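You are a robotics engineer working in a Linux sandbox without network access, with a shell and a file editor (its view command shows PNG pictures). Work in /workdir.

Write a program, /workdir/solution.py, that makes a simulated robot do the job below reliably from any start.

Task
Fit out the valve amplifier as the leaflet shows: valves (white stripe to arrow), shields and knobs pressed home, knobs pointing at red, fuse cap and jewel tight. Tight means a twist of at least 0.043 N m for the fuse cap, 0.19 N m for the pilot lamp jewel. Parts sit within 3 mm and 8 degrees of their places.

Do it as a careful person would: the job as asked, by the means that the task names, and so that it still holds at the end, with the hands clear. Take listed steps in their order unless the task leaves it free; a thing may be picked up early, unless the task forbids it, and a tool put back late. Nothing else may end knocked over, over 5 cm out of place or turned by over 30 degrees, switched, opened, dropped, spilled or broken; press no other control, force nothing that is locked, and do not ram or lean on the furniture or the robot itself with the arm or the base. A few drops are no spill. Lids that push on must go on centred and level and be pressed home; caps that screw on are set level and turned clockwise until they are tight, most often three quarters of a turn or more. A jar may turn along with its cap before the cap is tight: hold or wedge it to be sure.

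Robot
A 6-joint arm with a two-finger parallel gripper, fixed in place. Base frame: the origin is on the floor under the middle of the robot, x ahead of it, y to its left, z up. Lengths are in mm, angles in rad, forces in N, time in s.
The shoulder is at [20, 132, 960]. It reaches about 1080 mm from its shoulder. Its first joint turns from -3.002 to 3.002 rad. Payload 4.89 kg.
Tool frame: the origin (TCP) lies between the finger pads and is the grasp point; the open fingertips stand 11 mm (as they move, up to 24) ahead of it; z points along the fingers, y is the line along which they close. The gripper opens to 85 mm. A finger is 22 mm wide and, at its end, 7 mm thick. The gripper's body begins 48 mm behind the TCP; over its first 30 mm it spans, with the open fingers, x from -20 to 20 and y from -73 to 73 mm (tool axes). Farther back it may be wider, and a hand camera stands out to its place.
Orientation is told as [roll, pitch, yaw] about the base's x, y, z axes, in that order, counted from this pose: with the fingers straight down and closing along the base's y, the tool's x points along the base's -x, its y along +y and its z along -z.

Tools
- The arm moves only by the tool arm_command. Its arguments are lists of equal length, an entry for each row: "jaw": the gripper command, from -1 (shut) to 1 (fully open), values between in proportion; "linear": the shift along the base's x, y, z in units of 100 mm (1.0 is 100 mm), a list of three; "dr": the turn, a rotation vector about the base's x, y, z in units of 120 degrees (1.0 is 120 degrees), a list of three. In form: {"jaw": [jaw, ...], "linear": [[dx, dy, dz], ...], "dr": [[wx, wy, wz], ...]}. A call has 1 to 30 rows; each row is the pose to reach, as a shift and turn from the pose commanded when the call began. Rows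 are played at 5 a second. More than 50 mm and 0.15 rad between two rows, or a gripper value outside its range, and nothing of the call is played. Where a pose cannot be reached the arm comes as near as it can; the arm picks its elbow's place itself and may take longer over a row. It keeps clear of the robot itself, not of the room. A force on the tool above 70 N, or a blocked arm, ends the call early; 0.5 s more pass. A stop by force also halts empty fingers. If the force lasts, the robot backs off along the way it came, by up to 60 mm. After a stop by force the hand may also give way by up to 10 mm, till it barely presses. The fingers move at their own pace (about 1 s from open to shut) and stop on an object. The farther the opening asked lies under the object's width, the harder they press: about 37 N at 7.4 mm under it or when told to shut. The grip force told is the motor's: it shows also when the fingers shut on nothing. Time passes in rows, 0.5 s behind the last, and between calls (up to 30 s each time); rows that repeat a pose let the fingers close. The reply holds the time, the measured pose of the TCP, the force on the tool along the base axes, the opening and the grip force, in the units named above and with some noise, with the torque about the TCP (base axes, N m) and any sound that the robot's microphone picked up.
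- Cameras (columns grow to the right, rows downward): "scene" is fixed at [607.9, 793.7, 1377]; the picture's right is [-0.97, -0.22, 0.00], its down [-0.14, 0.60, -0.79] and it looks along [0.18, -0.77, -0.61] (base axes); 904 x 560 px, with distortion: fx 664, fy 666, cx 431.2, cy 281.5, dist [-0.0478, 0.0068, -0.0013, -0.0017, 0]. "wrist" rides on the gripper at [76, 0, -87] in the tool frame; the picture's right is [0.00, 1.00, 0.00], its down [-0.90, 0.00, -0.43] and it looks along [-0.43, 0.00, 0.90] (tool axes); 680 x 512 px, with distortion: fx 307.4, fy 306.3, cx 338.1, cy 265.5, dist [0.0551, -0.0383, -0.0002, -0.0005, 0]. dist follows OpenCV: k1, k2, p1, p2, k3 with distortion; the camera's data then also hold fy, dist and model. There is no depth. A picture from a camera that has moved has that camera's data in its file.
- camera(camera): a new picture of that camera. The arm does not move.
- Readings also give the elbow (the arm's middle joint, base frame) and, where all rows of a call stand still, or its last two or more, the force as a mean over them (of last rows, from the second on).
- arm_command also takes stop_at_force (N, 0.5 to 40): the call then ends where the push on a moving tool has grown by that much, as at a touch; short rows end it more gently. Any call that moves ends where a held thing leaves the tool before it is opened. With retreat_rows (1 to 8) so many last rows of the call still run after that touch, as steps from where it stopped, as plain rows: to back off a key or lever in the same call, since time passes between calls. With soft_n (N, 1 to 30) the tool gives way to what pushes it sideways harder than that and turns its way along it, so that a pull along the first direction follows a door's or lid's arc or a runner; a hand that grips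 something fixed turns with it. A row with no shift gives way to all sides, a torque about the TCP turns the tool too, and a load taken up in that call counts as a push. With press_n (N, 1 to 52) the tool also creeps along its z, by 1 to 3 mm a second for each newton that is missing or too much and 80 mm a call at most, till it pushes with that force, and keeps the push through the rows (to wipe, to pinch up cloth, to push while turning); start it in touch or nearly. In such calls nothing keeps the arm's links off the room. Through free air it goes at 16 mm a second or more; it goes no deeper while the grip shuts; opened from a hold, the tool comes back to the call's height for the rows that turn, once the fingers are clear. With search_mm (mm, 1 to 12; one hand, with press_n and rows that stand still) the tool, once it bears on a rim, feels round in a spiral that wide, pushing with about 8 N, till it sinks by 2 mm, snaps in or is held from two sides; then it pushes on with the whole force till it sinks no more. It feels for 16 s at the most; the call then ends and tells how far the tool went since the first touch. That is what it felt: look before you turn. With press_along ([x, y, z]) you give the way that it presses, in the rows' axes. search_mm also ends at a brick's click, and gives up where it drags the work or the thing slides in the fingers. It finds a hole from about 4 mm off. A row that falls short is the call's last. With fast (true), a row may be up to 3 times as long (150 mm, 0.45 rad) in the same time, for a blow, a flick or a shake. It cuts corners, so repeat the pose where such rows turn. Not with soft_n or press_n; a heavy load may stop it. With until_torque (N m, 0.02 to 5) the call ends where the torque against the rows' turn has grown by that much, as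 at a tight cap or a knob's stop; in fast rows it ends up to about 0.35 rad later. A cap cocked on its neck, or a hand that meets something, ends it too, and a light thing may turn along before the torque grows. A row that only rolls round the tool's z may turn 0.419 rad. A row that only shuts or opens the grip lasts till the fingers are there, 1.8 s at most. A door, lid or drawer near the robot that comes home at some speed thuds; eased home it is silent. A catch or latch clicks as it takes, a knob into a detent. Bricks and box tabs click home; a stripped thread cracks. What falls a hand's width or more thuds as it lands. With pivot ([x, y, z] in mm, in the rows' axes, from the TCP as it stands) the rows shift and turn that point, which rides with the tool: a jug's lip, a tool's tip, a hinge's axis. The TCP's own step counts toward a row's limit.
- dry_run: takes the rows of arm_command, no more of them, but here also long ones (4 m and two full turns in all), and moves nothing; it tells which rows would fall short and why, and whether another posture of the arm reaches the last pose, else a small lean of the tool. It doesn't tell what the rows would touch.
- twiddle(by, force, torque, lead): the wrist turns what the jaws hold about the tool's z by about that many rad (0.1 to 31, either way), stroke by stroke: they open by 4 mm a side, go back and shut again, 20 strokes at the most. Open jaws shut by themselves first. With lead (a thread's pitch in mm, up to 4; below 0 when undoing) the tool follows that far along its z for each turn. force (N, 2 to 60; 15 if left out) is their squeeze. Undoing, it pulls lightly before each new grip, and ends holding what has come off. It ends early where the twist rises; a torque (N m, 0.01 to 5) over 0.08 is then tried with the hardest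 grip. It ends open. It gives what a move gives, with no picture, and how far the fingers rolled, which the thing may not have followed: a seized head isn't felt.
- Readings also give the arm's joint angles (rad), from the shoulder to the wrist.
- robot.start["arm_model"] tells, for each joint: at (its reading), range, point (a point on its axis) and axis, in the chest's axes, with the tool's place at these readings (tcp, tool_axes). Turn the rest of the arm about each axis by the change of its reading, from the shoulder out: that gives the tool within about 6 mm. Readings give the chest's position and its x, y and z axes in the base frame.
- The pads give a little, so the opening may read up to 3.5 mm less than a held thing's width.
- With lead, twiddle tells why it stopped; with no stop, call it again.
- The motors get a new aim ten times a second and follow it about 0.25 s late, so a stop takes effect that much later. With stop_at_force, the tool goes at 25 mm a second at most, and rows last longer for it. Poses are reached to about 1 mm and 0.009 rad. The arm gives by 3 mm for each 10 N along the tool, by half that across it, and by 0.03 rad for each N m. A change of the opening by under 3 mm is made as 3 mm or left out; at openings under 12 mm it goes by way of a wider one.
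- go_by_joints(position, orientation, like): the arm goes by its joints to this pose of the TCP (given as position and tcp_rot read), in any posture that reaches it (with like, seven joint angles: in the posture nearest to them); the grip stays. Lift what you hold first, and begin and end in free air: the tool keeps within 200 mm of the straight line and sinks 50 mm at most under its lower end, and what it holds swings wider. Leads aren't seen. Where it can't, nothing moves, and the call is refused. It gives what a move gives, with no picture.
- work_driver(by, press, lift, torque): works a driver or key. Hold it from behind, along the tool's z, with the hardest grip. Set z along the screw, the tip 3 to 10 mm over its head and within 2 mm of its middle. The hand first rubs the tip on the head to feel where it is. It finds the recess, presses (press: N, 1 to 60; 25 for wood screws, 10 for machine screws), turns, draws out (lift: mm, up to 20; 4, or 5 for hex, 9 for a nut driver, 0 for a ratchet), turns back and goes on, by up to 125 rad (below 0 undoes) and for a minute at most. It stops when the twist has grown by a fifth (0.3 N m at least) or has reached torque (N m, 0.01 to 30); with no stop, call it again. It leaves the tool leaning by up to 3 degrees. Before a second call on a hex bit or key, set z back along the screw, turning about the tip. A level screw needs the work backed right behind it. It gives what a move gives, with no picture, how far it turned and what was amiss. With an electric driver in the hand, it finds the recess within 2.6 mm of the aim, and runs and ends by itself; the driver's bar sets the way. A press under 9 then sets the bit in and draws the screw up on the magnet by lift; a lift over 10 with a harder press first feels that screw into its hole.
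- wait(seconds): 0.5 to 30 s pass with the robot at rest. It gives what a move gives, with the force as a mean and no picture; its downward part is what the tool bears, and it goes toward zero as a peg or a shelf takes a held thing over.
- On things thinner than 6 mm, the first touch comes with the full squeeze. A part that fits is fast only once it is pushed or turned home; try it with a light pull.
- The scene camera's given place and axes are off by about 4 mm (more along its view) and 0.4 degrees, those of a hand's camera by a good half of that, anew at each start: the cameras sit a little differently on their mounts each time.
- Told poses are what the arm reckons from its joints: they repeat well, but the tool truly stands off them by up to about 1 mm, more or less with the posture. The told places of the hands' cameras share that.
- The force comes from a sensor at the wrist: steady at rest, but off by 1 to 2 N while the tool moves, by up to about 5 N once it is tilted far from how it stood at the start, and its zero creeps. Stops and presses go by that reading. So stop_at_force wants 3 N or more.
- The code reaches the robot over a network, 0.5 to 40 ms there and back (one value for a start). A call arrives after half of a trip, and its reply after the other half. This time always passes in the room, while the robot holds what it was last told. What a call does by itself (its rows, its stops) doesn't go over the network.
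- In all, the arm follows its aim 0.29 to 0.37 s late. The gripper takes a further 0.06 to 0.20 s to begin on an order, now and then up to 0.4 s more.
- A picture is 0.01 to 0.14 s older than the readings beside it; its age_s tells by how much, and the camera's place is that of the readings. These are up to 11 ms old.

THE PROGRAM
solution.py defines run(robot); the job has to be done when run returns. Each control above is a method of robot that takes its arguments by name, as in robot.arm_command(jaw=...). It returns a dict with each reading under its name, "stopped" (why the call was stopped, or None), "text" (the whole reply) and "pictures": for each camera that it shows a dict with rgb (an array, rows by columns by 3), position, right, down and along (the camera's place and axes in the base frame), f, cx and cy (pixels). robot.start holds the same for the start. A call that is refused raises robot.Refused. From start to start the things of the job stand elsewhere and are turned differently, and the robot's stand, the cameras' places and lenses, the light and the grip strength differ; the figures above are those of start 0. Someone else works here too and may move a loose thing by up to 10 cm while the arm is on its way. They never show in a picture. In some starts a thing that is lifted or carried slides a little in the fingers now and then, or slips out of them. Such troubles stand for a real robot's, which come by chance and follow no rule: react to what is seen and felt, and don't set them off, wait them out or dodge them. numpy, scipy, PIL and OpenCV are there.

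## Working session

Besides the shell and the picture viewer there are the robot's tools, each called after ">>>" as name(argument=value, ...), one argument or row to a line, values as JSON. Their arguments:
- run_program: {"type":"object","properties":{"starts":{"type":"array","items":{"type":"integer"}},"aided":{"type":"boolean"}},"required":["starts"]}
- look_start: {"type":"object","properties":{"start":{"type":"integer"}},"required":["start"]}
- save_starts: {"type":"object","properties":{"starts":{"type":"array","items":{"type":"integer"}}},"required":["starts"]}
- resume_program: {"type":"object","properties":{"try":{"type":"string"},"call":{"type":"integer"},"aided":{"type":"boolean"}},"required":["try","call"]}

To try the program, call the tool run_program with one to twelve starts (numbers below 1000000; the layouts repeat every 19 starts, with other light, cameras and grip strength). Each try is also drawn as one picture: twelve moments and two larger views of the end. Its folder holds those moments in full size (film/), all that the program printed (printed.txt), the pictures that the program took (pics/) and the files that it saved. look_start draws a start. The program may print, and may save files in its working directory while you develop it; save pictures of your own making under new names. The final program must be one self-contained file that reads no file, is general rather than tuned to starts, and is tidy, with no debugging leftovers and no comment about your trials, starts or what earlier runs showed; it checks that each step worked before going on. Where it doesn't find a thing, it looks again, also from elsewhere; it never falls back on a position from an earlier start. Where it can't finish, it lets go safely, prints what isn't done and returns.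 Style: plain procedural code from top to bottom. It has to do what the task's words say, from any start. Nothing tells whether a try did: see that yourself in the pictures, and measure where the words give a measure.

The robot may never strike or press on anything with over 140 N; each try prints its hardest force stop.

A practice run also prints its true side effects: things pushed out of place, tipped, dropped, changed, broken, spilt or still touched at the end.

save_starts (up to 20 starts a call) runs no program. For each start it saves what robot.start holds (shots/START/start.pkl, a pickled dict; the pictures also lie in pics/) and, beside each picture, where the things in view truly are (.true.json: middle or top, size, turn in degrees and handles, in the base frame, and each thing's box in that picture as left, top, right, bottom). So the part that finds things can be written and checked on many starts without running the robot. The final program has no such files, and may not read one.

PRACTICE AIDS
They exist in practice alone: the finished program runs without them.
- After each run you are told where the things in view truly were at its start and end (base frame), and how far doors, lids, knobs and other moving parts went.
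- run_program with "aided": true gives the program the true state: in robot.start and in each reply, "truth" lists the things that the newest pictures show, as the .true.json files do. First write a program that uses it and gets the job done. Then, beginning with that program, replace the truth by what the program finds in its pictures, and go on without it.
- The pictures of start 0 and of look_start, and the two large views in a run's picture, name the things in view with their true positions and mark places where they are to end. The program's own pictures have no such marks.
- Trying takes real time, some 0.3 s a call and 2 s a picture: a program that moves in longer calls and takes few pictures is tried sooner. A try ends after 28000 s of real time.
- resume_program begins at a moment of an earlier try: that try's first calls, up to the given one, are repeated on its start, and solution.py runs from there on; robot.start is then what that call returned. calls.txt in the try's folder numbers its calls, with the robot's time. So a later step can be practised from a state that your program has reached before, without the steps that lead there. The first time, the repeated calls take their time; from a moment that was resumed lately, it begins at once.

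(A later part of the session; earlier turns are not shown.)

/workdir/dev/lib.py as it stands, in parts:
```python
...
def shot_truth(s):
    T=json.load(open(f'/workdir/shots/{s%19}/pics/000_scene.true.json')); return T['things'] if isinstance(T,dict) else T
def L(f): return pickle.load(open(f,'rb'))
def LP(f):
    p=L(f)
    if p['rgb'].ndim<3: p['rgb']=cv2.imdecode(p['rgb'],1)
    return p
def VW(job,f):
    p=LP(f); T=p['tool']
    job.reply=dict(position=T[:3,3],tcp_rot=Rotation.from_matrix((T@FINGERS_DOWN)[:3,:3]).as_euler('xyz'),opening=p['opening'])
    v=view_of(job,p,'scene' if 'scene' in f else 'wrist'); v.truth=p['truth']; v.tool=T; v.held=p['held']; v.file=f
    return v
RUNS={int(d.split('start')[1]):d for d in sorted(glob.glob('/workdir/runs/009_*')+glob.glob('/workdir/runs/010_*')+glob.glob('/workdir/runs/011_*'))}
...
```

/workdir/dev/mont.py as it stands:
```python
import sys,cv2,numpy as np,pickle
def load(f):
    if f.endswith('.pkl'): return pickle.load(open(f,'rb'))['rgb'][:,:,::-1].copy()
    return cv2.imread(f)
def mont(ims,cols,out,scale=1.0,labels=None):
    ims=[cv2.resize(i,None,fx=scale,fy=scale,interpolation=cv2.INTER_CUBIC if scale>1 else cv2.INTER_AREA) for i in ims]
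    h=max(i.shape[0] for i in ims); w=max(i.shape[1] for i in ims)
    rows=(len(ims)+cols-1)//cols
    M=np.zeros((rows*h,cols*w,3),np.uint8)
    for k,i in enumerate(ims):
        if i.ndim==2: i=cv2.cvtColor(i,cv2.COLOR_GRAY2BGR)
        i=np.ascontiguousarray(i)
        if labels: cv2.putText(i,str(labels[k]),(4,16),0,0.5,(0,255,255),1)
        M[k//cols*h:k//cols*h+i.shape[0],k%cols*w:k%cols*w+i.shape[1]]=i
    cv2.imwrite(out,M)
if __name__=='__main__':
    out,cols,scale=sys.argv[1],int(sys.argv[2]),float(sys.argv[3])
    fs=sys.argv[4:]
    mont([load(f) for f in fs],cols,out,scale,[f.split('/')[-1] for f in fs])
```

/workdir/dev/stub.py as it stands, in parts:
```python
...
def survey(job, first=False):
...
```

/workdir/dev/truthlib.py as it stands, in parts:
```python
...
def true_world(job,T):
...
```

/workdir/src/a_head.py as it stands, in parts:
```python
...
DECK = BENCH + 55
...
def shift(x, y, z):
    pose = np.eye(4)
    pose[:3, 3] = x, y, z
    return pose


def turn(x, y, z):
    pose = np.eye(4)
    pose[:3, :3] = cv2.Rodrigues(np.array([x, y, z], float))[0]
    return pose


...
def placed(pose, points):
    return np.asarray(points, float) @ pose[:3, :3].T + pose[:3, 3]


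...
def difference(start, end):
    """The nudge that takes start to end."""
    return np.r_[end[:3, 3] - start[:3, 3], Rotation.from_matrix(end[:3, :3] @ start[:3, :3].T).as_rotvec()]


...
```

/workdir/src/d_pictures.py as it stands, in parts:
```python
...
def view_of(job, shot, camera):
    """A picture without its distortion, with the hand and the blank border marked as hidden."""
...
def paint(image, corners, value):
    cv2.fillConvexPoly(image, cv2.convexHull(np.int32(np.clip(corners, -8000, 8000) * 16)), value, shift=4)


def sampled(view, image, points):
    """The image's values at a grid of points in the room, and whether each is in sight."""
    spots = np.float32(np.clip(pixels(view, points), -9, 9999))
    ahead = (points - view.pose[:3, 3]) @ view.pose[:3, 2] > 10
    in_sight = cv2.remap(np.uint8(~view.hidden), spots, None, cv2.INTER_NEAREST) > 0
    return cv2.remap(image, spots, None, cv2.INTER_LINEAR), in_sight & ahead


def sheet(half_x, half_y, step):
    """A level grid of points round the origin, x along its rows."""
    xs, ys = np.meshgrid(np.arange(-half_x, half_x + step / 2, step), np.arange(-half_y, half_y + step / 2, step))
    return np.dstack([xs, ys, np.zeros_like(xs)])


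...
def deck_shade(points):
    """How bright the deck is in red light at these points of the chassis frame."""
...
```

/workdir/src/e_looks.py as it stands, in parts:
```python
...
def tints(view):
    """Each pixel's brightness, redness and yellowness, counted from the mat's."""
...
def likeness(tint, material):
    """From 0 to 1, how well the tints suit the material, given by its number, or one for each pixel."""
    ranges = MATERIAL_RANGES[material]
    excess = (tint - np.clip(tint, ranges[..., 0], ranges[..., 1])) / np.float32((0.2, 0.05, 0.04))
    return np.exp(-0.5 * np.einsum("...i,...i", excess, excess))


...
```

```bash
cd /workdir && cat src/s_skills.py dev/stub.py dev/truthlib.py dev/lib.py dev/t6.py
```

```text
# ---------------------------------------------------------------- taking and letting go

def holds(job, part):
    return -4.5 < job.reply["opening"] - KINDS[part.kind].width < 4.5


def take(job, part, grasp):
    """Looks at the part once more from just above, and picks it up."""
    shape = KINDS[part.kind]
    above = max(shape.outline[-1][0] - shape.low + 10, 45)
    if not travel(job, backed_off(part.pose @ grasp, above), shape.width + OPEN_BY) or not look_closely(job, part):
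        return False
    tool = part.pose @ grasp
    move(job, within_reach(backed_off(tool, above - 5)))
    if not play(job, [within_reach(pose) for pose in line(job.aim, tool, 10)] + [tool], stop_at_force=8):
        if length(difference(job.aim, tool)[:3]) > 3:
            move(job, within_reach(backed_off(job.aim, above)))
            return False
    set_fingers(job, 0)
    if not holds(job, part):
        set_fingers(job, shape.width + OPEN_BY)
        move(job, within_reach(backed_off(job.aim, above)))
        return False
    part.grasp, job.held = grasp, part
    job.loose = [other for other in job.loose if other is not part]
    move(job, raised(job.aim, 22), step=8)
    return holds(job, part)


def let_go(job):
    """Opens the fingers a little and draws them up off the part."""
    part, job.held = job.held, None
    shape = KINDS[part.kind]
    part.pose = measured(job) @ inverse(part.grasp)
    set_fingers(job, shape.width + 9)
    clear = backed_off(job.aim, shape.outline[-1][0] - shape.low + 8)
    play(job, [within_reach(pose) for pose in line(job.aim, clear, 15)])


def height_over(job, goal):
    """How far the foot of the part in the hand is above its goal."""
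    return (measured(job) @ inverse(job.held.grasp))[2, 3] - goal[2, 3]


def press(job, force, rows, **options):
    play(job, [job.aim] * rows, press_n=force, press_along=[0, 0, -1], **options)


def feel_into(job, goal, entry):
    """Lowers the part in the hand onto its goal till it bears, and feels for the hole if it stands too high."""
    tool = goal @ job.held.grasp
    move(job, within_reach(raised(tool, job.aim[2, 3] - tool[2, 3] - 2)))
    move(job, raised(tool, -1), step=4, stop_at_force=5)
    if height_over(job, goal) > entry and holds(job, job.held):
        press(job, 8, 8)
        if height_over(job, goal) > entry:
            press(job, 10, 6, search_mm=3)
        press(job, 1, 4)
    return height_over(job, goal) <= entry and holds(job, job.held)


# ---------------------------------------------------------------- fitting

def press_home(job, goal):
    """Presses the part in the hand down till it snaps in."""
    for extra in (0, 8):
        if "snap" not in job.heard:
            press(job, KINDS[job.held.kind].push + extra, 14)
            press(job, 1, 6)
    return "snap" in job.heard


def stroke_range(job, axis):
    """How far the hand may turn back and forth about an upright axis from where it is."""
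    points, width, ends = obstacles(job, job.held), KINDS[job.held.kind].width + 9, []
    limit = max(pose_cost(points, job.aim, width, 0) + 1.5, 3)
    for sense in (1, -1):
        angle = 0.0
        while abs(angle) < 1.0:
            cost = pose_cost(points, axis @ turn(0, 0, angle + 0.1 * sense) @ inverse(axis) @ job.aim, width, 0)
            if cost == np.inf or cost > limit and abs(angle) > 0.25:
                break
            angle += 0.1 * sense
        ends.append(angle)
    return ends


def screw_tight(job, goal):
    """Turns the part in the hand clockwise, stroke by stroke, till it is tight."""
    kind = job.held.kind
    axis, start, wide = shift(*goal[:3, 3]), job.aim, KINDS[kind].width + 9
    back, forth = stroke_range(job, axis)
    arc = [axis @ turn(0, 0, angle) @ inverse(axis) @ start for angle in np.arange(back, forth - 0.01, -0.1)]
    at, turned = int(round(back / 0.1)), 0.0
    while turned < 20 and len(arc) > 2:
        sunk = [raised(pose, -min(turned / (2 * np.pi), 2)) for pose in arc]
        if not play(job, sunk[at:], until_torque=TIGHT[kind] + 0.08):
            return confirm_tight(job, axis)
        turned += 0.1 * (len(arc) - 1 - at)
        at = 0
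        play(job, sunk[::-1] + sunk[:1] * 2, [wide] * (len(arc) + 1) + [0])
        if not holds(job, job.held):
            break
    return False


def confirm_tight(job, axis):
    for k in range(6):
        move(job, axis @ turn(0, 0, -0.02) @ inverse(axis) @ job.aim)
        if job.reply["torque"][2] > TIGHT[job.held.kind] + 0.15:
            break
    return True


def fit(job, kind, place):
    """One attempt to fetch a part of this kind and fit it at its place."""
    keyed = kind in VALVES or kind == "knob"
    plans = [(plan_grasp(job, part, [job.chassis @ shift(*place)], keyed, UPRIGHT_TILTS, 2 * (kind in TIGHT)), part)
             for part in job.loose if part.kind == kind and part.pose[2, 2] > 0.97]
    plans = [(plan, part) for plan, part in plans if plan]
    if not plans:
        return False
    plan, part = min(plans, key=lambda pair: pair[0].cost)
    seat = inverse(job.chassis) @ plan.goal
    done = (take(job, part, plan.grasp)
            and travel(job, raised(plan.goal @ part.grasp, KINDS[kind].rise))
            and look_at_held(job))
    if done:
        job.heard = ""
        goal = job.chassis @ seat
        done = feel_into(job, goal, KINDS[kind].entry)
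    if done and kind in TIGHT:
        done = screw_tight(job, goal)
    elif done and KINDS[kind].push:
        done = press_home(job, goal)
    if job.held:
        let_go(job)
    return done


import pickle, time
def picture(job, camera="wrist", tag=''):
    r=job.robot.camera(camera=camera)
    pic=dict(r['pictures'][camera]); pic['tool']=measured(job); pic['truth']=r.get('truth'); pic['opening']=job.reply['opening']
    pic['held']=(job.held.kind,job.held.grasp) if job.held else None
    pic['rgb']=cv2.imencode('.png',pic['rgb'])[1]
    pickle.dump(pic,open(f's{job.n:03d}{tag}.pkl','wb')); job.n+=1
    return [t for t in r['truth'] if t['name'] in TRUE_KIND or t['name'] in ('amplifier chassis','valve block','fuse block')]
def view_pose(job, position, roll=0.0, lean=0.0):
    across = job.chassis[:3,1]*np.sign(job.chassis[:3,1]@outward(job.chassis[:3,3]))
    position=np.array(position,float); out=outward(position)
    position-=out*max(0,out@(position-FIRST_JOINT)-850)
    return within_reach(shift(*position)@turn(0,0,heading(across)+roll)@turn(0,-lean,0)@FINGERS_DOWN)
def survey(job, first=False):
    T=picture(job,'scene','scene')
    if first:
        true_world(job,T)
        c=job.chassis[:3,3]*(1,1,0); a=job.chassis[:3,1]*np.sign(job.chassis[:3,1]@outward(c)); t=np.cross(UP,a)
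        views=[(c-260*a+260*t+1000*UP,0,0),(c-340*a+940*UP,0,0.3),(c-260*a-260*t+1000*UP,0,0),(c-90*a-260*t+1000*UP,0,0),(c-90*a+1000*UP,0,0),(c-90*a+260*t+1000*UP,0,0),
               (c-40*a+60*t+940*UP,-2.0,0),(c-40*a+40*t+920*UP,-1.0,0),(c-60*a+920*UP,0,0),(c-40*a-40*t+920*UP,1.0,0),(c-40*a-60*t+940*UP,2.0,0)]
        for p,roll,lean in views:
            travel(job,view_pose(job,p,roll,lean),85)
            for u in picture(job,tag='survey'):
                if not any(u['name']==v['name'] and length(np.subtract(u['centre'],v['centre']))<8 for v in T): T.append(u); log('NEW',brief(u))
    old=job.block,job.fuse_block
    true_world(job,T)
    if not first: job.block,job.fuse_block=old
def brief(t): return f"{t['name']} {t['centre']} y{t['yaw']} t{t.get('tilt')}"
def nearest_true(T,kind,p):
    c=[(length(true_pose(t)[:3,3]-p),i) for i,t in enumerate(T) if TRUE_KIND.get(t['name'])==kind]
    return (T[min(c)[1]],min(c)[0]) if c else (None,999)
def look_closely(job,part):
    t,d=nearest_true(picture(job,tag='close'),part.kind,part.pose[:3,3])
    if d>3: print('MOVED',part.kind,np.round(part.pose[:3,3]),t and brief(t),'t',job.reply['t'])
    if d>10: return False
    part.pose=true_pose(t); return True
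def look_at_held(job):
    part=job.held; P=measured(job)@inverse(part.grasp); T=picture(job,tag='held')
    t,d=nearest_true(T,part.kind,P[:3,3])
    for u in T:
        if u['name']=='amplifier chassis':
            job.yaws.append(u['yaw'])
    if d>25: print('LOST',part.kind,t and brief(t),'t',job.reply['t']); return False
    e=difference(P,true_pose(t)); log('INHAND',part.kind,np.round(e[:3]@measured(job)[:3,:3],1),np.round(np.degrees(e[3:])),brief(t))
    if d>1.8 or t['tilt']>2 or abs(e[5])>.06:
        print('SLID',part.kind,np.round(e[:3]@measured(job)[:3,:3],1),np.round(np.degrees(e[3:])),t['tilt'],'t',job.reply['t'])
        part.grasp=inverse(true_pose(t))@measured(job)
    return True
def log(*a): print(*a,file=LOG,flush=True)
_play=play
def play(job,poses,widths=None,**o):
    import inspect
    ok=_play(job,poses,widths,**o); r=job.reply
    skip=('t:','position','tcp_rot','force:','torque:','opening','gripper_force','joint','elbow','chest')
    who='<'.join([f.function for f in inspect.stack(0)[1:3]])
    e=difference(poses[-1],measured(job))
    log(r['t'],who,len(poses),{k:v for k,v in o.items() if k!='press_along'} or '',r['position'],'e',np.round(e[:3],1).tolist(),round(float(length(e[3:])),3),'F',r['force'],'Tz',r['torque'][2],'op',r['opening'],' | '.join(l[:60] for l in r['text'].split('\n') if not l.startswith(skip)))
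    return ok
def run(robot):
    global LOG; LOG=open('log.txt','w')
    job=Record(robot=robot,reply=robot.start,width=85,held=None,fitted=[],heard='',n=0,yaws=[]); job.aim=measured(job)
    survey(job,True); res=''
    for kind,place in STEPS:
        log('=====',kind,place)
        if kind=='shield' and ('preamp valve',(place[0],0,3)) not in job.fitted: res+='-'; continue
        n=job.n; ok=fit(job,kind,place)
        if ok: job.fitted.append((kind,place))
        elif job.n>n or 'left the tool' in job.heard:
            travel(job,within_reach(raised(job.aim,980-job.aim[2,3]))); picture(job,tag='after'); survey(job); job.heard=''
            log('AFTER',[ (p.kind,np.round(p.pose[:3,3]).tolist(),round(p.pose[2,2],2)) for p in job.loose if p.kind==kind])
        res+='Y' if ok else 'N' if job.n>n else '-'
    travel(job,view_pose(job,job.chassis[:3,3]+(-100,0,180))); picture(job,tag='end'); picture(job,'scene','scene')
    print(res,job.reply['t'])
TRUE_KIND={'mains fuse':'fuse','preamp valve':'preamp valve','power valve':'power valve','rectifier valve':'rectifier valve','valve shield':'shield','fuse cap':'fuse cap','pilot lamp jewel':'jewel','pointer knob':'knob'}
def true_pose(t):
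    k=TRUE_KIND.get(t['name']); c=np.array(t['centre'],float); yaw=np.radians(t.get('yaw',0))
    if t['name']=='amplifier chassis': return shift(c[0],c[1],DECK)@turn(0,0,yaw)
    if t['name']=='valve block': return shift(c[0],c[1],BLOCK_TOP)@turn(0,0,yaw)
    if t['name']=='fuse block': return shift(c[0],c[1],BENCH+16)@turn(0,0,yaw)
    if k is None: return None
    top=KINDS[k].outline[-1][0]; mid=(top-PINS*(k in VALVES))/2
    return shift(*c)@turn(0,0,yaw)@turn(np.radians(t.get('tilt',0))*(t.get('tilt',0)>8),0,0)@shift(0,-2.7*(k=='knob'),-mid)
def true_world(job,T):
    job.loose=[]; job.block=job.fuse_block=None; job.clutter=np.zeros((0,3))
    for t in T:
        P=true_pose(t)
        if t['name']=='amplifier chassis': job.chassis=P
        elif t['name']=='valve block': job.block=P
        elif t['name']=='fuse block': job.fuse_block=P
        elif P is not None: job.loose.append(Record(kind=TRUE_KIND[t['name']],pose=P))
    job.loose=[p for p in job.loose if not any(k==p.kind and length(placed(job.chassis,pl)-p.pose[:3,3])<8 for k,pl in job.fitted)]
    if job.block is None:
        V=sorted([p.pose[:3,3] for p in job.loose if p.kind in VALVES and abs(p.pose[2,3]-760)<2 and p.pose[2,2]>.99 and p.kind=='power valve'],key=lambda v:v[1])
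        if V: job.block=shift(V[0][0],V[0][1]+60,BLOCK_TOP)@turn(0,0,-np.pi/2)
import glob,json,pickle,sys,time
sys.path.insert(0,'/workdir/dev')
from mont import mont
for _f in sorted(glob.glob('/workdir/src/[a-y]_*.py'))+['/workdir/dev/truthlib.py']: exec(compile(open(_f).read(),_f,'exec'))
np.set_printoptions(suppress=True,precision=2,linewidth=200)
def shot_truth(s):
    T=json.load(open(f'/workdir/shots/{s%19}/pics/000_scene.true.json')); return T['things'] if isinstance(T,dict) else T
def L(f): return pickle.load(open(f,'rb'))
def LP(f):
    p=L(f)
    if p['rgb'].ndim<3: p['rgb']=cv2.imdecode(p['rgb'],1)
    return p
def VW(job,f):
    p=LP(f); T=p['tool']
    job.reply=dict(position=T[:3,3],tcp_rot=Rotation.from_matrix((T@FINGERS_DOWN)[:3,:3]).as_euler('xyz'),opening=p['opening'])
    v=view_of(job,p,'scene' if 'scene' in f else 'wrist'); v.truth=p['truth']; v.tool=T; v.held=p['held']; v.file=f
    return v
RUNS={int(d.split('start')[1]):d for d in sorted(glob.glob('/workdir/runs/009_*')+glob.glob('/workdir/runs/010_*')+glob.glob('/workdir/runs/011_*'))}
def overlay(v,kind,P,size=300,gamma=0.75,lines=True):
    pcs=in_painting_order(v,kind,P); a=np.vstack([p for _,p in pcs]); c=(a.min(0)+a.max(0))/2; k=size/(np.ptp(a,axis=0).max()*1.25+6)
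    M=np.array([[k,0,size/2-k*c[0]],[0,k,size/2-k*c[1]]])
    im=np.uint8(255*(np.clip(cv2.warpAffine(v.rgb[...,::-1].copy(),M,(size,size),flags=cv2.INTER_CUBIC),0,255)/255)**gamma)
    for m,p in pcs if lines else []: cv2.polylines(im,[cv2.convexHull(np.int32(((p-c)*k+size/2)*16))],True,(0,255,255),1,cv2.LINE_AA,4)
    return im
from lib import *
ORDER=[('valve block',1),('fuse block',1),('preamp valve',2),('rectifier valve',1),('power valve',2),('shield',2),('jewel',1),('fuse cap',1),('knob',3),('fuse',1)]
for s in map(int,sys.argv[1:]):
    job=Record(fitted=[],blocks=[],loose=[]); job.chassis,job.mount=L(RUNS[s]+'/cal.pkl')
    V=[VW(job,f) for f in sorted(glob.glob(RUNS[s]+'/s*survey.pkl'))][:6]; T=sum([v.truth for v in V],[])
    G=bench_sheet(job,2.5); free=np.any([np.logical_and(*sampled(v,np.float32(likeness(tints(v),0)>.7),G)) for v in V],0)
    ob=ndimage.binary_fill_holes(ndimage.binary_opening(free,iterations=2)|(floor_under(job,G)>BENCH)); job.open_bench=lambda g:ob
    t0=time.time(); out=[]
    for kind,n in ORDER:
        F=likely_poses(job,V,kind); o=[]; acc=[]
        for a,P in F:
            if any(length(P[:3,3]-Q[:3,3])<25 for Q in acc): o.append('(%.2f t%d)'%(a,np.degrees(np.arccos(min(P[2,2],1))))); continue
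            if len(acc)==n: o.append('!%.2f'%a); break
            acc.append(P); (job.loose if kind in KINDS else job.blocks).append(Record(kind=kind,pose=P))
            c=placed(P,(0,2.7*(kind=='knob'),(KINDS[kind].outline[-1][0]-PINS*(kind in VALVES))/2)) if kind in KINDS else P[:3,3]
            t=min((t for t in T if TRUE_KIND.get(t['name'],t['name'])==kind),key=lambda t:length(c-t['centre']))
            o.append('%.2f[%.1f,%.1f]'%(a,*(c-t['centre'])[:2])+(' y%.0f'%np.degrees(wrapped(heading(P[:,0])-np.radians(t['yaw']))) if kind=='knob' else '')+(' t%d/%d'%(np.degrees(np.arccos(P[2,2])),t['tilt']) if P[2,2]<.999 or t['tilt']>3 else ''))
        out.append(kind[:3]+kind[-1]+' '+' '.join(o))
    print(s,'%.0fs'%(time.time()-t0),' | '.join(out),flush=True)
```

View /workdir/start0/pics/000_scene.png

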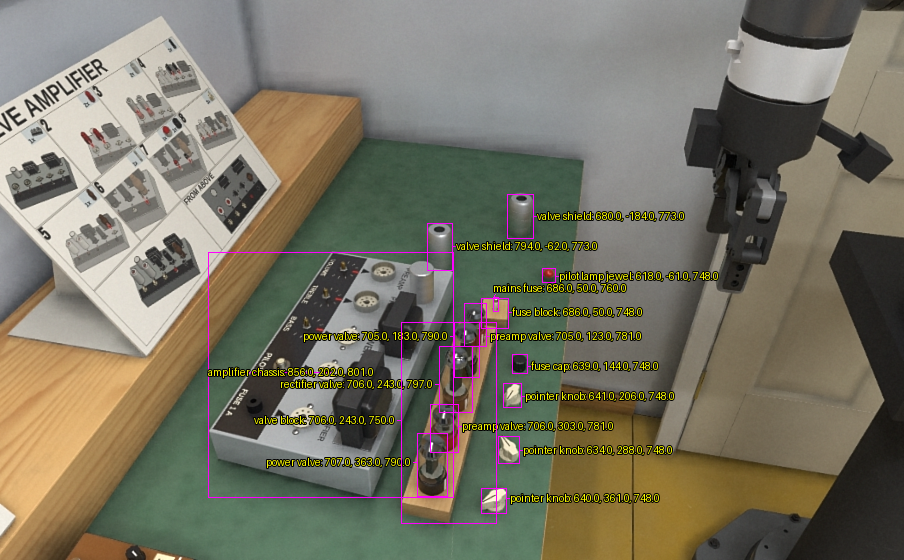

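```bash
cd /workdir && cat dev/mont.py dev/t7.py dev/t2.py dev/t1.py dev/lg.sh; ls runs/010_start11 | head -80; ls v | head -50; du -sh runs
```

```text
import sys,cv2,numpy as np,pickle
def load(f):
    if f.endswith('.pkl'): return pickle.load(open(f,'rb'))['rgb'][:,:,::-1].copy()
    return cv2.imread(f)
def mont(ims,cols,out,scale=1.0,labels=None):
    ims=[cv2.resize(i,None,fx=scale,fy=scale,interpolation=cv2.INTER_CUBIC if scale>1 else cv2.INTER_AREA) for i in ims]
    h=max(i.shape[0] for i in ims); w=max(i.shape[1] for i in ims)
    rows=(len(ims)+cols-1)//cols
    M=np.zeros((rows*h,cols*w,3),np.uint8)
    for k,i in enumerate(ims):
        if i.ndim==2: i=cv2.cvtColor(i,cv2.COLOR_GRAY2BGR)
        i=np.ascontiguousarray(i)
        if labels: cv2.putText(i,str(labels[k]),(4,16),0,0.5,(0,255,255),1)
        M[k//cols*h:k//cols*h+i.shape[0],k%cols*w:k%cols*w+i.shape[1]]=i
    cv2.imwrite(out,M)
if __name__=='__main__':
    out,cols,scale=sys.argv[1],int(sys.argv[2]),float(sys.argv[3])
    fs=sys.argv[4:]
    mont([load(f) for f in fs],cols,out,scale,[f.split('/')[-1] for f in fs])
from lib import *
ims=[]
for s in (1,14):
    job=Record(fitted=[],blocks=[],loose=[]); job.chassis,job.mount=L(RUNS[s]+'/cal.pkl')
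    V=[VW(job,f) for f in sorted(glob.glob(RUNS[s]+'/s*survey.pkl'))][:6]; T=shot_truth(s); off=job.chassis[:3,3]-true_pose(T[0])[:3,3]
    for t in T:
        if t['name']=='rectifier valve' or (t['name']=='power valve' and (t['tilt']<5)==(s==1)):
            ims+=[overlay(V[i],t['name'],shift(*off)@true_pose(t),lines=t['tilt']<5) for i in (0,1,4)]
for s in (0,6,2,3):
    job=Record(); job.chassis,job.mount=L(RUNS[s]+'/cal.pkl'); off=job.chassis[:3,3]-true_pose(shot_truth(s)[0])[:3,3]
    for f in sorted(glob.glob(RUNS[s]+'/s*close.pkl'))[-3:]:
        v=VW(job,f); t=min((t for t in v.truth if t['name']=='pointer knob'),key=lambda t:length(t['centre']-v.tool[:3,3]))
        ims.append(overlay(v,'knob',shift(*off)@true_pose(t)))
mont(ims,6,'../v/a.png')
from lib import *
for s in range(20):
    job=Record(fitted=[],mount=np.zeros(6)); true_world(job,shot_truth(s)); C=job.chassis
    st=L(f'../shots/{s}/start.pkl'); t0=time.time()
    sc,P=spot_chassis(view_of(job,st['pictures']['scene'],'scene')); d=difference(C,P)
    print(s,round(sc,2),d[:2].round(),np.degrees(d[5]).round(1),round(time.time()-t0,1),end=' | ')
    if s in RUNS:
        job.chassis=P; V=[VW(job,f) for f in sorted(glob.glob(RUNS[s]+'/s*survey.pkl'))]; t0=time.time()
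        n=locate_chassis(job,V,(24,8,3),True); d=difference(C,job.chassis)
        F=[(v,m,px) for v in V for m,px in sight_landmarks(v,job.chassis,3)]
        r=np.array([length(pixels(v,placed(job.chassis,m))-px) for v,m,px in F]); ty=np.array([m[1] for v,m,px in F])
        print(n,len(F),d[:2],np.degrees(d[5]).round(1),job.mount*[1,1,1,1000,1000,1000],[(int((ty==y).sum()),round(float(np.median(r[ty==y])),2)) for y in (0,-29,-58)],round(time.time()-t0,1),end='')
        pickle.dump((job.chassis,job.mount),open(RUNS[s]+'/cal.pkl','wb'))
    print()
from lib import *
for s in (0,1,6,7,9,10,11,13,14,16,17):
    job=Record(fitted=[]); true_world(job,shot_truth(s)); job.loose=[]
    C=job.chassis.copy()
    for d in (0,15,30,45):
        job.chassis=C@shift(0,-d*np.sign(C[:3,1]@outward(C[:3,3])),0); out=[]; job.fitted=[]; ok=True
        for kind,place in STEPS:
            pts=obstacles(job); sh=KINDS[kind]; best=(np.inf,0,0,0,0)
            for tilt in UPRIGHT_TILTS:
                if 4*abs(tilt)>best[0]: break
                G=[job.chassis@shift(*place)@grasp_pose(kind,a,tilt,True) for a in GRASP_TURNS]
                c=np.array([pose_cost(pts,g,sh.width+9,sh.rise) if kind!='knob' or abs(np.cos(a))<.01 else np.inf for g,a in zip(G,GRASP_TURNS)])+4*abs(tilt)
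                if kind in TIGHT: c=np.mean([np.roll(c,k) for k in range(-2,3)],0)
                if kind in VALVES: c+=np.maximum(np.abs(wrapped(GRASP_TURNS - np.pi / 2)) - 0.3, 0) ** 2 * 5
                i=np.argmin(c)
                if c[i]<best[0]: best=(c[i],np.degrees(tilt),i*10,clearance(pts,G[i],sh.width+9),arm_posture(raised(G[i],sh.rise)).spare)
            out.append('%s %.1f/%d/g%d/r%d'%(kind[:2]+kind[-1],best[0],round(best[1]),best[3],best[4]) if best[0]>1.2 else '.')
            ok&=best[0]<3
            job.fitted.append((kind,place))
        print(s,d,' '.join(out))
        if ok: break
# usage: lg.sh dir from-pattern n
sed 's/the force on the tool changed by as much a/FORCE/; s/stopped in row/st/; s/mean force/mF/; s/, /,/g' $1/log.txt | awk -v p="$2" -v n="$3" '!f&&$0~p{f=1} f&&c++<n' | cut -c1-${4:-200}
cal.pkl
calls.txt
film
film.png
log.txt
pics
printed.txt
s000scene.pkl
s001survey.pkl
s002survey.pkl
s003survey.pkl
s004survey.pkl
s005survey.pkl
s006survey.pkl
s007survey.pkl
s008survey.pkl
s009survey.pkl
s010survey.pkl
s011survey.pkl
s012close.pkl
s013held.pkl
s014close.pkl
s015held.pkl
s016close.pkl
s017held.pkl
s018close.pkl
s019held.pkl
s020close.pkl
s021held.pkl
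s022close.pkl
s023held.pkl
s024close.pkl
s025held.pkl
s026end.pkl
s027scene.pkl
solution.py
a.png
b.png
c.png
g0.png
g1.png
g2.png
g3.png
g4.png
752M	runs
```

```bash
cd /workdir/dev && export OMP_NUM_THREADS=1 && cat > t8.py <<'E'
from lib import *
s=int(sys.argv[1]); fs=sorted(glob.glob(RUNS[s]+'/s*survey.pkl'))[:6]
mont([LP(f)['rgb'][...,::-1] for f in fs],3,'../v/a.png')
E
python t8.py 11; python mont.py ../v/b.png 4 0.55 $(for s in 0 1 2 3 4 5 6 7 8 9 10 11 12 13 14 15 16 17 18 19; do echo ../shots/$s/pics/000_scene.png; done)
```

```text
(no output)
```

View /workdir/v/a.png

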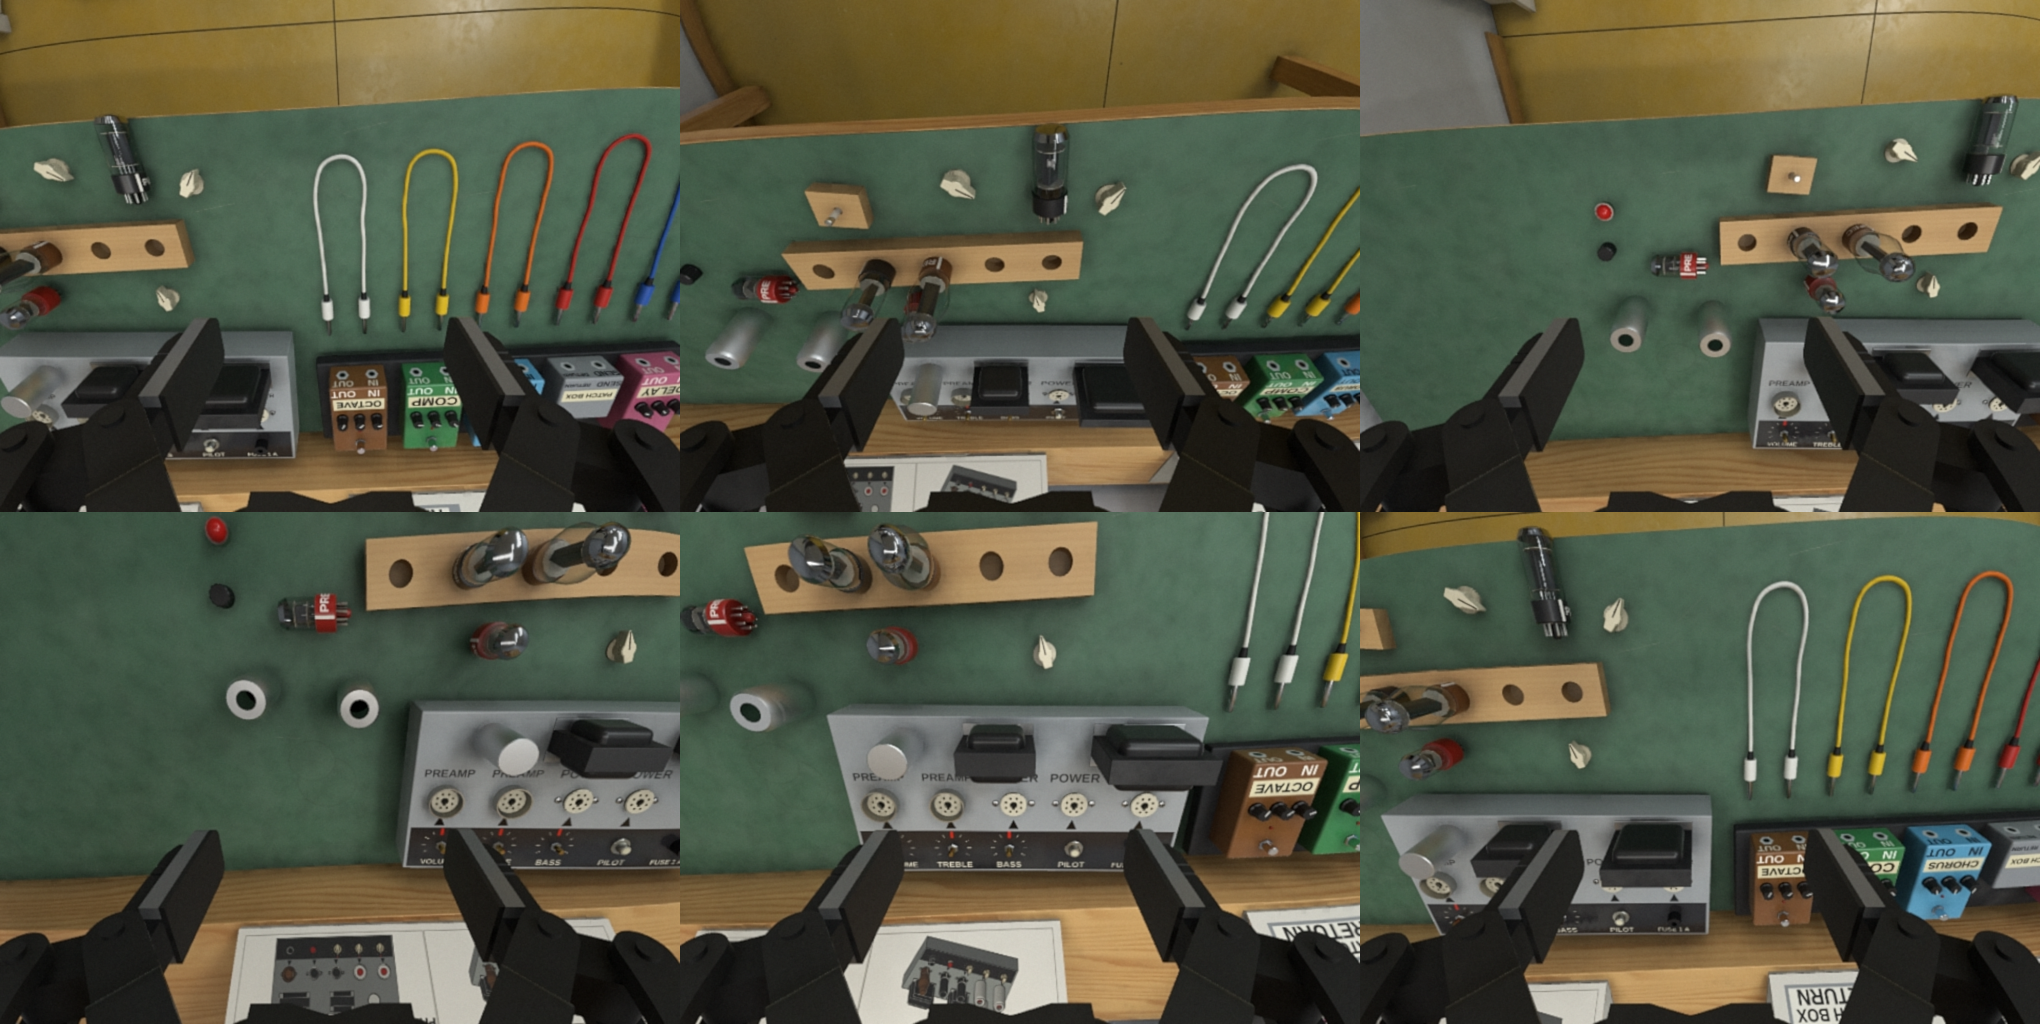

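View /workdir/v/b.png

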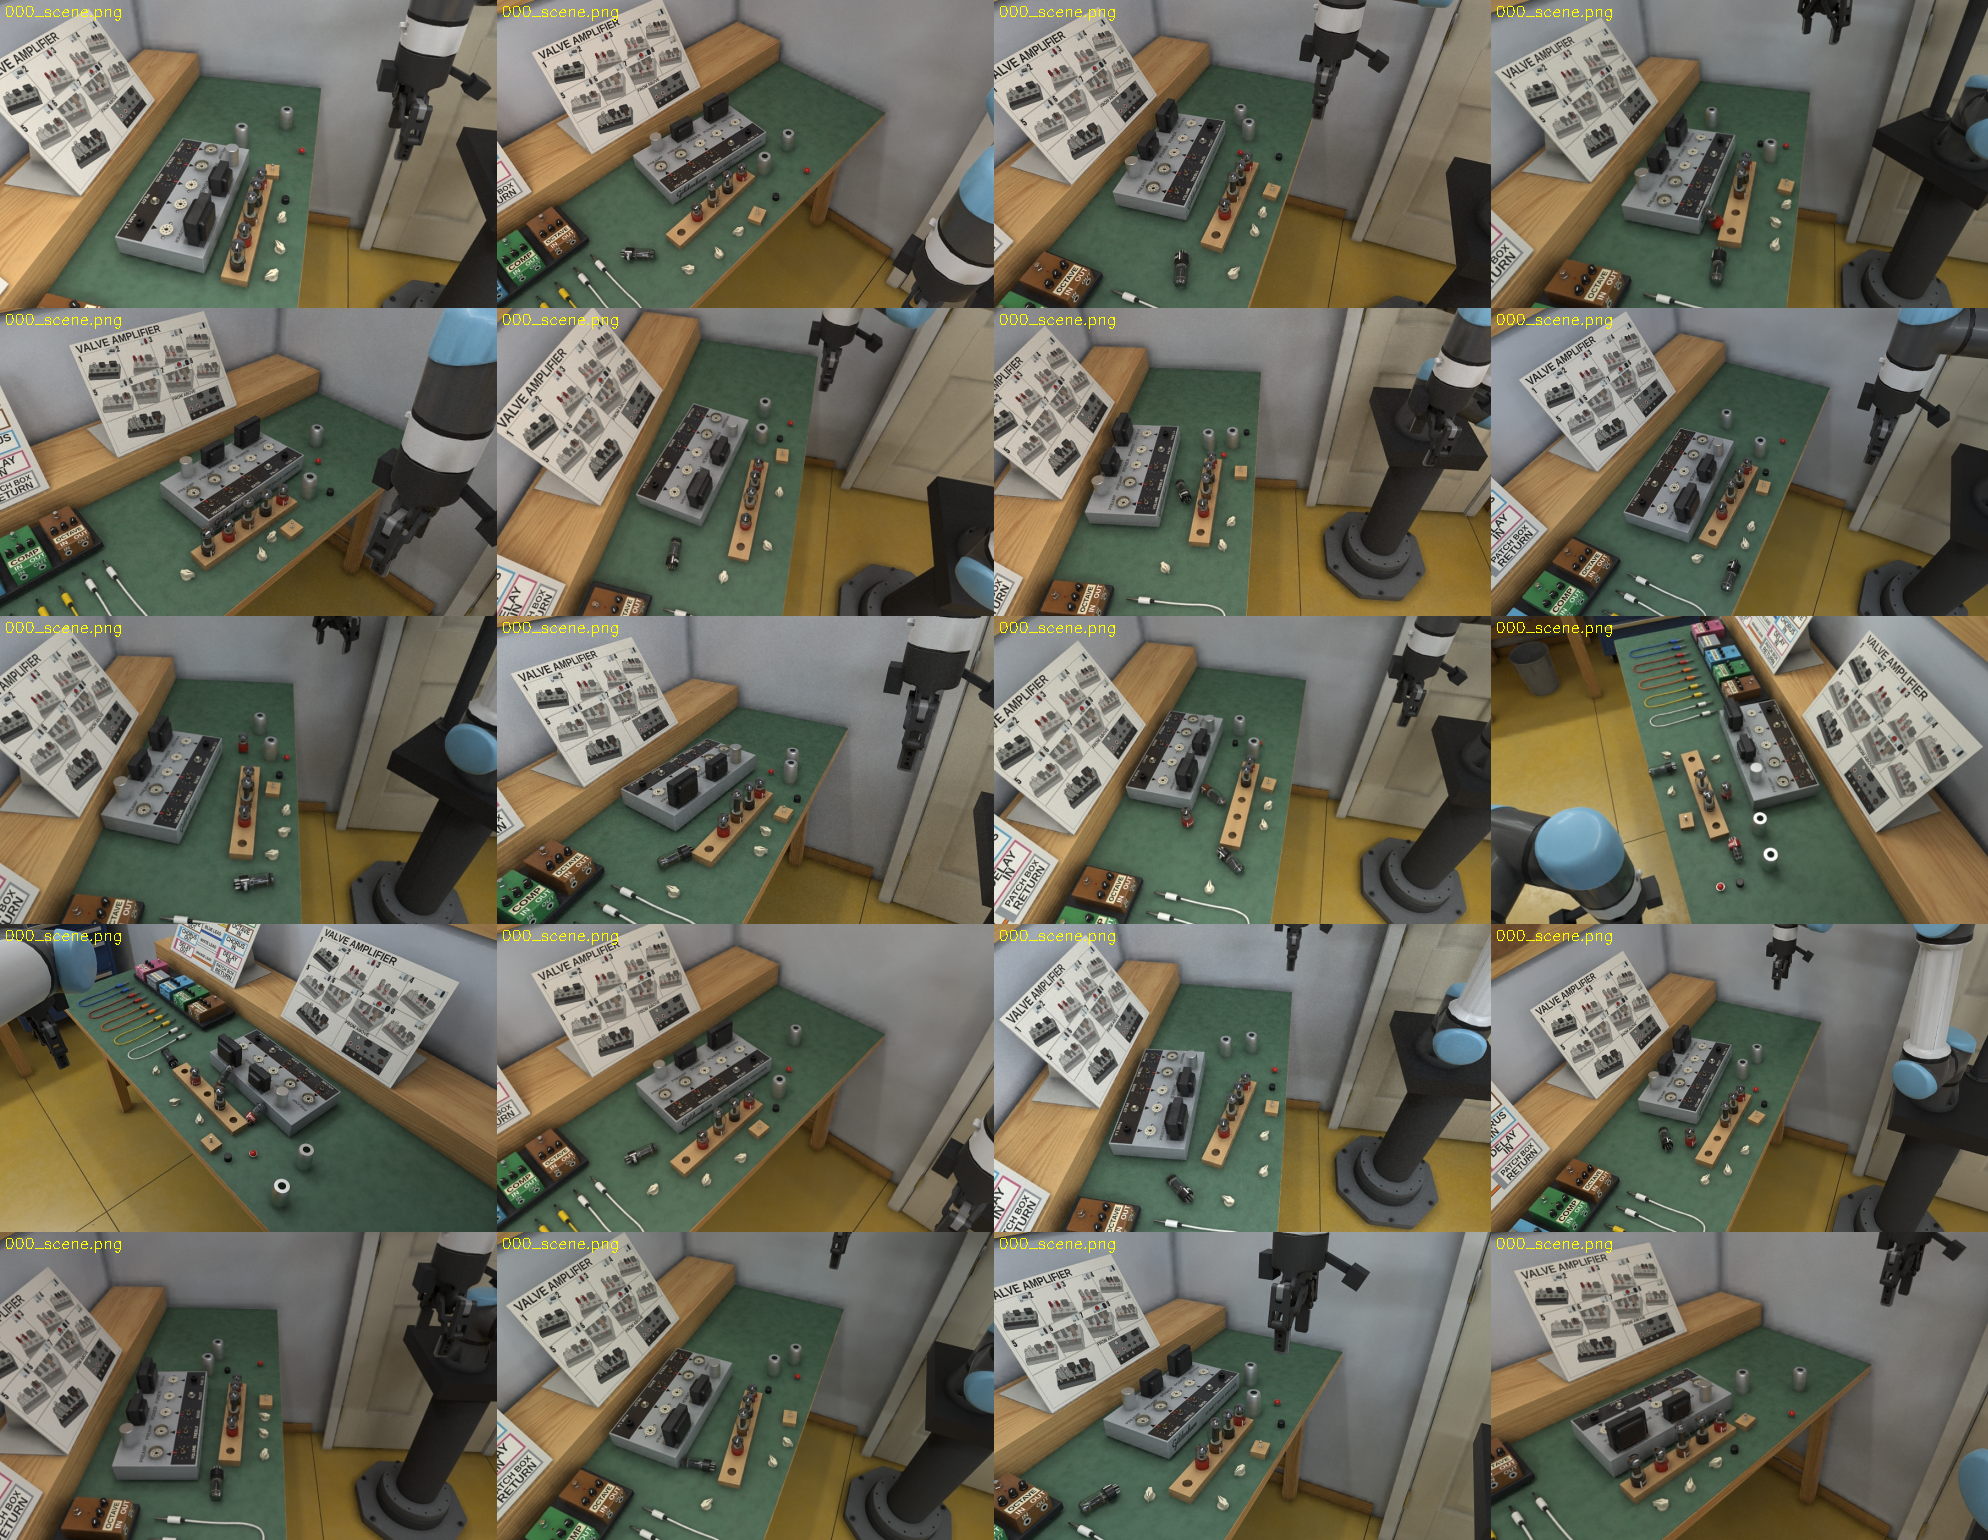

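```bash
cd /workdir/dev && export OMP_NUM_THREADS=1 && cat > t9.py <<'E'
from lib import *
def spot_chassis(view):
    """The chassis pose that best matches a picture, and how well it does."""
    step = 5.0
    grid = sheet(700, 1000, step) + (600, 0, DECK)
    mat, paintwork = (np.multiply(*sampled(view, likeness(tints(view), MATERIAL_NUMBER[name]), grid)) for name in ("mat", "paint"))
    dark = np.multiply(*sampled(view, np.float32(tints(view)[..., 0] < -0.4), grid)) * (1 - mat)
    best = (0, None)
    for yaw in np.radians(np.arange(0, 360, 3)):
        x, y, _ = np.moveaxis(placed(turn(0, 0, -yaw), sheet(300, 300, step)), -1, 0)
        beyond = np.maximum(np.abs(x) - 180, np.abs(y) - 95)
        zones = ((paintwork, (beyond < 0) & (np.abs(y) < 36)), (dark, (beyond < -4) & (y < -36)), (mat, (beyond > 0) & (beyond < 70)))
        scores = np.prod([cv2.filter2D(image, -1, np.float32(zone / zone.sum())) for image, zone in zones], axis=0)
        _, score, _, (column, row) = cv2.minMaxLoc(scores)
        if score > best[0]:
            best = (score, shift(*grid[row, column]) @ turn(0, 0, yaw))
    return best
for s in range(20):
    job=Record(fitted=[],mount=np.zeros(6)); true_world(job,shot_truth(s)); C=job.chassis
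    st=L(f'../shots/{s}/start.pkl'); t0=time.time()
    sc,P=spot_chassis(view_of(job,st['pictures']['scene'],'scene')); d=difference(C,P)
    print(s,round(sc,2),(d[:3]@C[:3,:3])[:2].round(),np.degrees(d[5]).round(1),round(time.time()-t0,1),end=' | ')
    if s in RUNS:
        for f in [sorted(glob.glob(RUNS[s]+'/s*scene.pkl'))[-1],RUNS[s]+'/s005survey.pkl']:
            sc,P=spot_chassis(VW(job,f)); d=difference(C,P); print(round(sc,2),(d[:3]@C[:3,:3])[:2].round(),np.degrees(d[5]).round(1),end=' | ')
    print()
E
python t9.py
```

```text
0 0.48 [8. 1.] 0.0 1.5 | 0.34 [33.  8.] 3.0 | 0.28 [-3. 11.] 0.0 | 
1 0.31 [6. 1.] -1.0 1.5 | 0.3 [6. 1.] -1.0 | 0.27 [1. 5.] -1.0 | 
2 0.36 [-9.  9.] 1.0 1.5 | 0.3 [-15.   4.] 1.0 | 0.28 [-0. -2.] 1.0 | 
3 0.3 [ 6. -4.] -0.0 1.5 | 0.26 [ 6. -4.] -0.0 | 0.24 [-1. -4.] -0.0 | 
4 0.31 [2. 4.] -0.0 1.5 | 
5 0.51 [6. 4.] 0.0 1.5 | 
6 0.35 [ 7. -7.] 1.0 1.6 | 0.27 [ 2. -7.] 1.0 | 0.29 [ 2. -2.] 1.0 | 
7 0.49 [ 1. -2.] 1.0 1.5 | 
8 0.31 [19.  6.] -0.0 1.5 | 0.27 [19.  6.] -0.0 | 0.29 [ 2. -0.] -0.0 | 
9 0.23 [16. -6.] 0.0 1.5 | 
10 0.34 [ -3. -10.] 0.0 1.5 | 0.27 [ 32. -10.] 0.0 | 0.23 [2. 5.] 0.0 | 
11 0.29 [-21.  -0.] -3.0 1.5 | 0.25 [-21.  -0.] -3.0 | 0.18 [29.  8.] 3.0 | 
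12 0.31 [-7. 14.] 0.0 1.5 | 0.24 [-2. 14.] 3.0 | 0.23 [-1.  9.] 0.0 | 
13 0.36 [15.  8.] -1.0 1.5 | 
14 0.37 [15.  7.] -1.0 1.5 | 0.28 [20. 17.] -4.0 | 0.24 [-0.  8.] -1.0 | 
15 0.36 [2. 2.] -0.0 1.5 | 
16 0.38 [ 4. -7.] -1.0 1.5 | 
17 0.36 [-5.  1.] -2.0 1.6 | 
18 0.25 [   7. -118.] -177.0 1.6 | 
19 0.25 [ 17. 112.] 6.0 1.6 | 
```

```bash
cd /workdir/dev && export OMP_NUM_THREADS=1 && python - <<'E'
src=open('t9.py').read()
new='''def spot_chassis(view):
    """The chassis pose that best matches a picture, with mat round it, and how well it does."""
    step = 5.0
    grid = sheet(700, 1000, step) + (600, 0, DECK)
    red, in_sight = sampled(view, cv2.GaussianBlur(view.rgb[..., 0], (0, 0), 1), grid)
    mat = sampled(view, likeness(tints(view), 0), grid)[0] * in_sight
    best = (0, None)
    for yaw in np.radians(np.arange(0, 360, 3)):
        local = placed(turn(0, 0, -yaw), sheet(300, 300, step))
        beyond = np.max(np.abs(local[..., :2]) - (180, 95), axis=-1)
        deck, rim = beyond < 0, (beyond > 0) & (beyond < 70)
        shade = cv2.GaussianBlur(deck_shade(local), (0, 0), 0.7)
        pattern = deck * (shade - shade[deck].mean()) / shade[deck].std()
        alike, level, power, covered, around = (
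            cv2.filter2D(np.float32(image), -1, np.float32(zone / np.count_nonzero(zone)))
            for image, zone in ((red, pattern), (red, deck), (red ** 2, deck), (in_sight - mat, deck), (mat, rim)))
        scores = alike / np.sqrt(np.abs(power - level ** 2) + 50) * covered ** 2 * np.minimum(around / 0.35, 1)
        _, score, _, (column, row) = cv2.minMaxLoc(scores)
        if score > best[0]:
            best = (score, shift(*grid[row, column]) @ turn(0, 0, yaw))
    return best
'''
a=src.index('def spot_chassis'); b=src.index('for s in range(20)')
open('t9.py','w').write(src[:a]+new+src[b:])
E
python t9.py
```

```text
0 0.68 [3. 1.] 0.0 3.0 | 0.48 [  56. -246.] -177.0 | 0.6 [-2.  6.] 0.0 | 
1 0.84 [6. 1.] -1.0 3.2 | 0.56 [6. 1.] -1.0 | 0.56 [1. 5.] -1.0 | 
2 0.78 [-4.  8.] 1.0 3.2 | 0.5 [-4.  8.] 1.0 | 0.56 [-0. -2.] 1.0 | 
3 0.77 [ 6. -4.] -0.0 3.0 | 0.49 [ 6. -4.] -0.0 | 0.57 [-1. -4.] -0.0 | 
4 0.8 [2. 4.] -0.0 3.0 | 
5 0.75 [2. 3.] 0.0 3.0 | 
6 0.77 [ 7. -7.] 1.0 3.1 | 0.52 [ 7. -7.] 1.0 | 0.55 [ 2. -2.] 1.0 | 
7 0.71 [ 1. -2.] 1.0 3.0 | 
8 0.79 [19.  6.] -0.0 3.0 | 0.48 [15.  9.] -0.0 | 0.59 [ 2. -0.] -0.0 | 
9 0.49 [-574.   12.] 99.0 3.0 | 
10 0.69 [ -3. -10.] 0.0 3.0 | 0.44 [ -3. -20.] 3.0 | 0.59 [ 2. -5.] 0.0 | 
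11 0.75 [ 9. -9.] 0.0 3.1 | 0.48 [ 4. -9.] 0.0 | 0.56 [-6. -4.] 0.0 | 
12 0.66 [-1.  9.] 0.0 3.1 | 0.45 [-1.  9.] 0.0 | 0.56 [-1. -1.] 0.0 | 
13 0.83 [15.  8.] -1.0 3.0 | 
14 0.71 [10.  7.] -1.0 3.0 | 0.43 [140. 434.] 176.0 | 0.59 [-1.  3.] -1.0 | 
15 0.79 [7. 1.] -0.0 3.1 | 
16 0.77 [ 8. -8.] -1.0 3.1 | 
17 0.7 [-5. -9.] 1.0 3.1 | 
18 0.78 [7. 7.] -0.0 3.1 | 
19 0.51 [-660.   32.] 93.0 3.2 | 
```

```bash
cd /workdir/dev && export OMP_NUM_THREADS=1 && python - <<'E'
src=open('t9.py').read()
src=src.replace('''    best = (0, None)
''','''    bench = np.zeros(mat.shape, np.uint8)
    if (mat > 0.8).any():
        paint(bench, np.argwhere(cv2.blur(mat, (5, 5)) > 0.8)[:, ::-1], 1)
    best = (0, None)
''').replace('(in_sight - mat, deck)','(bench * (in_sight - mat), deck)').replace(' * np.minimum(around / 0.35, 1)','').replace(', (mat, rim)','').replace(', around =',' =')
open('t9.py','w').write(src)
E
python t9.py
```

```text
0 0.68 [3. 1.] 0.0 2.4 | 0.27 [3. 1.] 0.0 | 0.6 [-2.  6.] 0.0 | 
1 0.81 [6. 1.] -1.0 2.5 | 0.54 [6. 1.] -1.0 | 0.55 [1. 0.] -1.0 | 
2 0.77 [-4.  8.] 1.0 2.5 | 0.48 [-5.  3.] 1.0 | 0.55 [-0. -2.] 1.0 | 
3 0.77 [ 6. -4.] -0.0 2.5 | 0.49 [ 6. -4.] -0.0 | 0.57 [-1. -4.] -0.0 | 
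4 0.8 [2. 4.] -0.0 2.5 | 
5 0.75 [2. 3.] 0.0 2.5 | 
6 0.71 [ 7. -7.] 1.0 2.5 | 0.48 [ 7. -7.] 1.0 | 0.47 [ 7. -7.] 1.0 | 
7 0.71 [ 1. -2.] 1.0 2.3 | 
8 0.74 [19.  6.] -0.0 2.3 | 0.45 [19.  6.] -0.0 | 0.52 [-1. -4.] -0.0 | 
9 0.4 [11. -6.] 0.0 2.3 | 
10 0.6 [ -3. -10.] 0.0 2.3 | 0.38 [ -3. -10.] 0.0 | 0.46 [ 2. -5.] 0.0 | 
11 0.44 [ 4. -4.] 0.0 2.3 | 0.28 [332. 229.] -54.0 | 0.2 [-6.  1.] 0.0 | 
12 0.66 [-1.  9.] 0.0 2.2 | 0.41 [-1.  9.] 0.0 | 0.56 [-1. -1.] 0.0 | 
13 0.83 [15.  8.] -1.0 2.4 | 
14 0.67 [10.  7.] -1.0 2.3 | 0.37 [10.  7.] -1.0 | 0.49 [-1.  3.] -1.0 | 
15 0.77 [7. 1.] -0.0 2.3 | 
16 0.77 [ 8. -8.] -1.0 2.2 | 
17 0.58 [-10.  -4.] -2.0 2.2 | 
18 0.78 [7. 7.] -0.0 2.3 | 
19 0.47 [3. 1.] 0.0 2.4 | 
```

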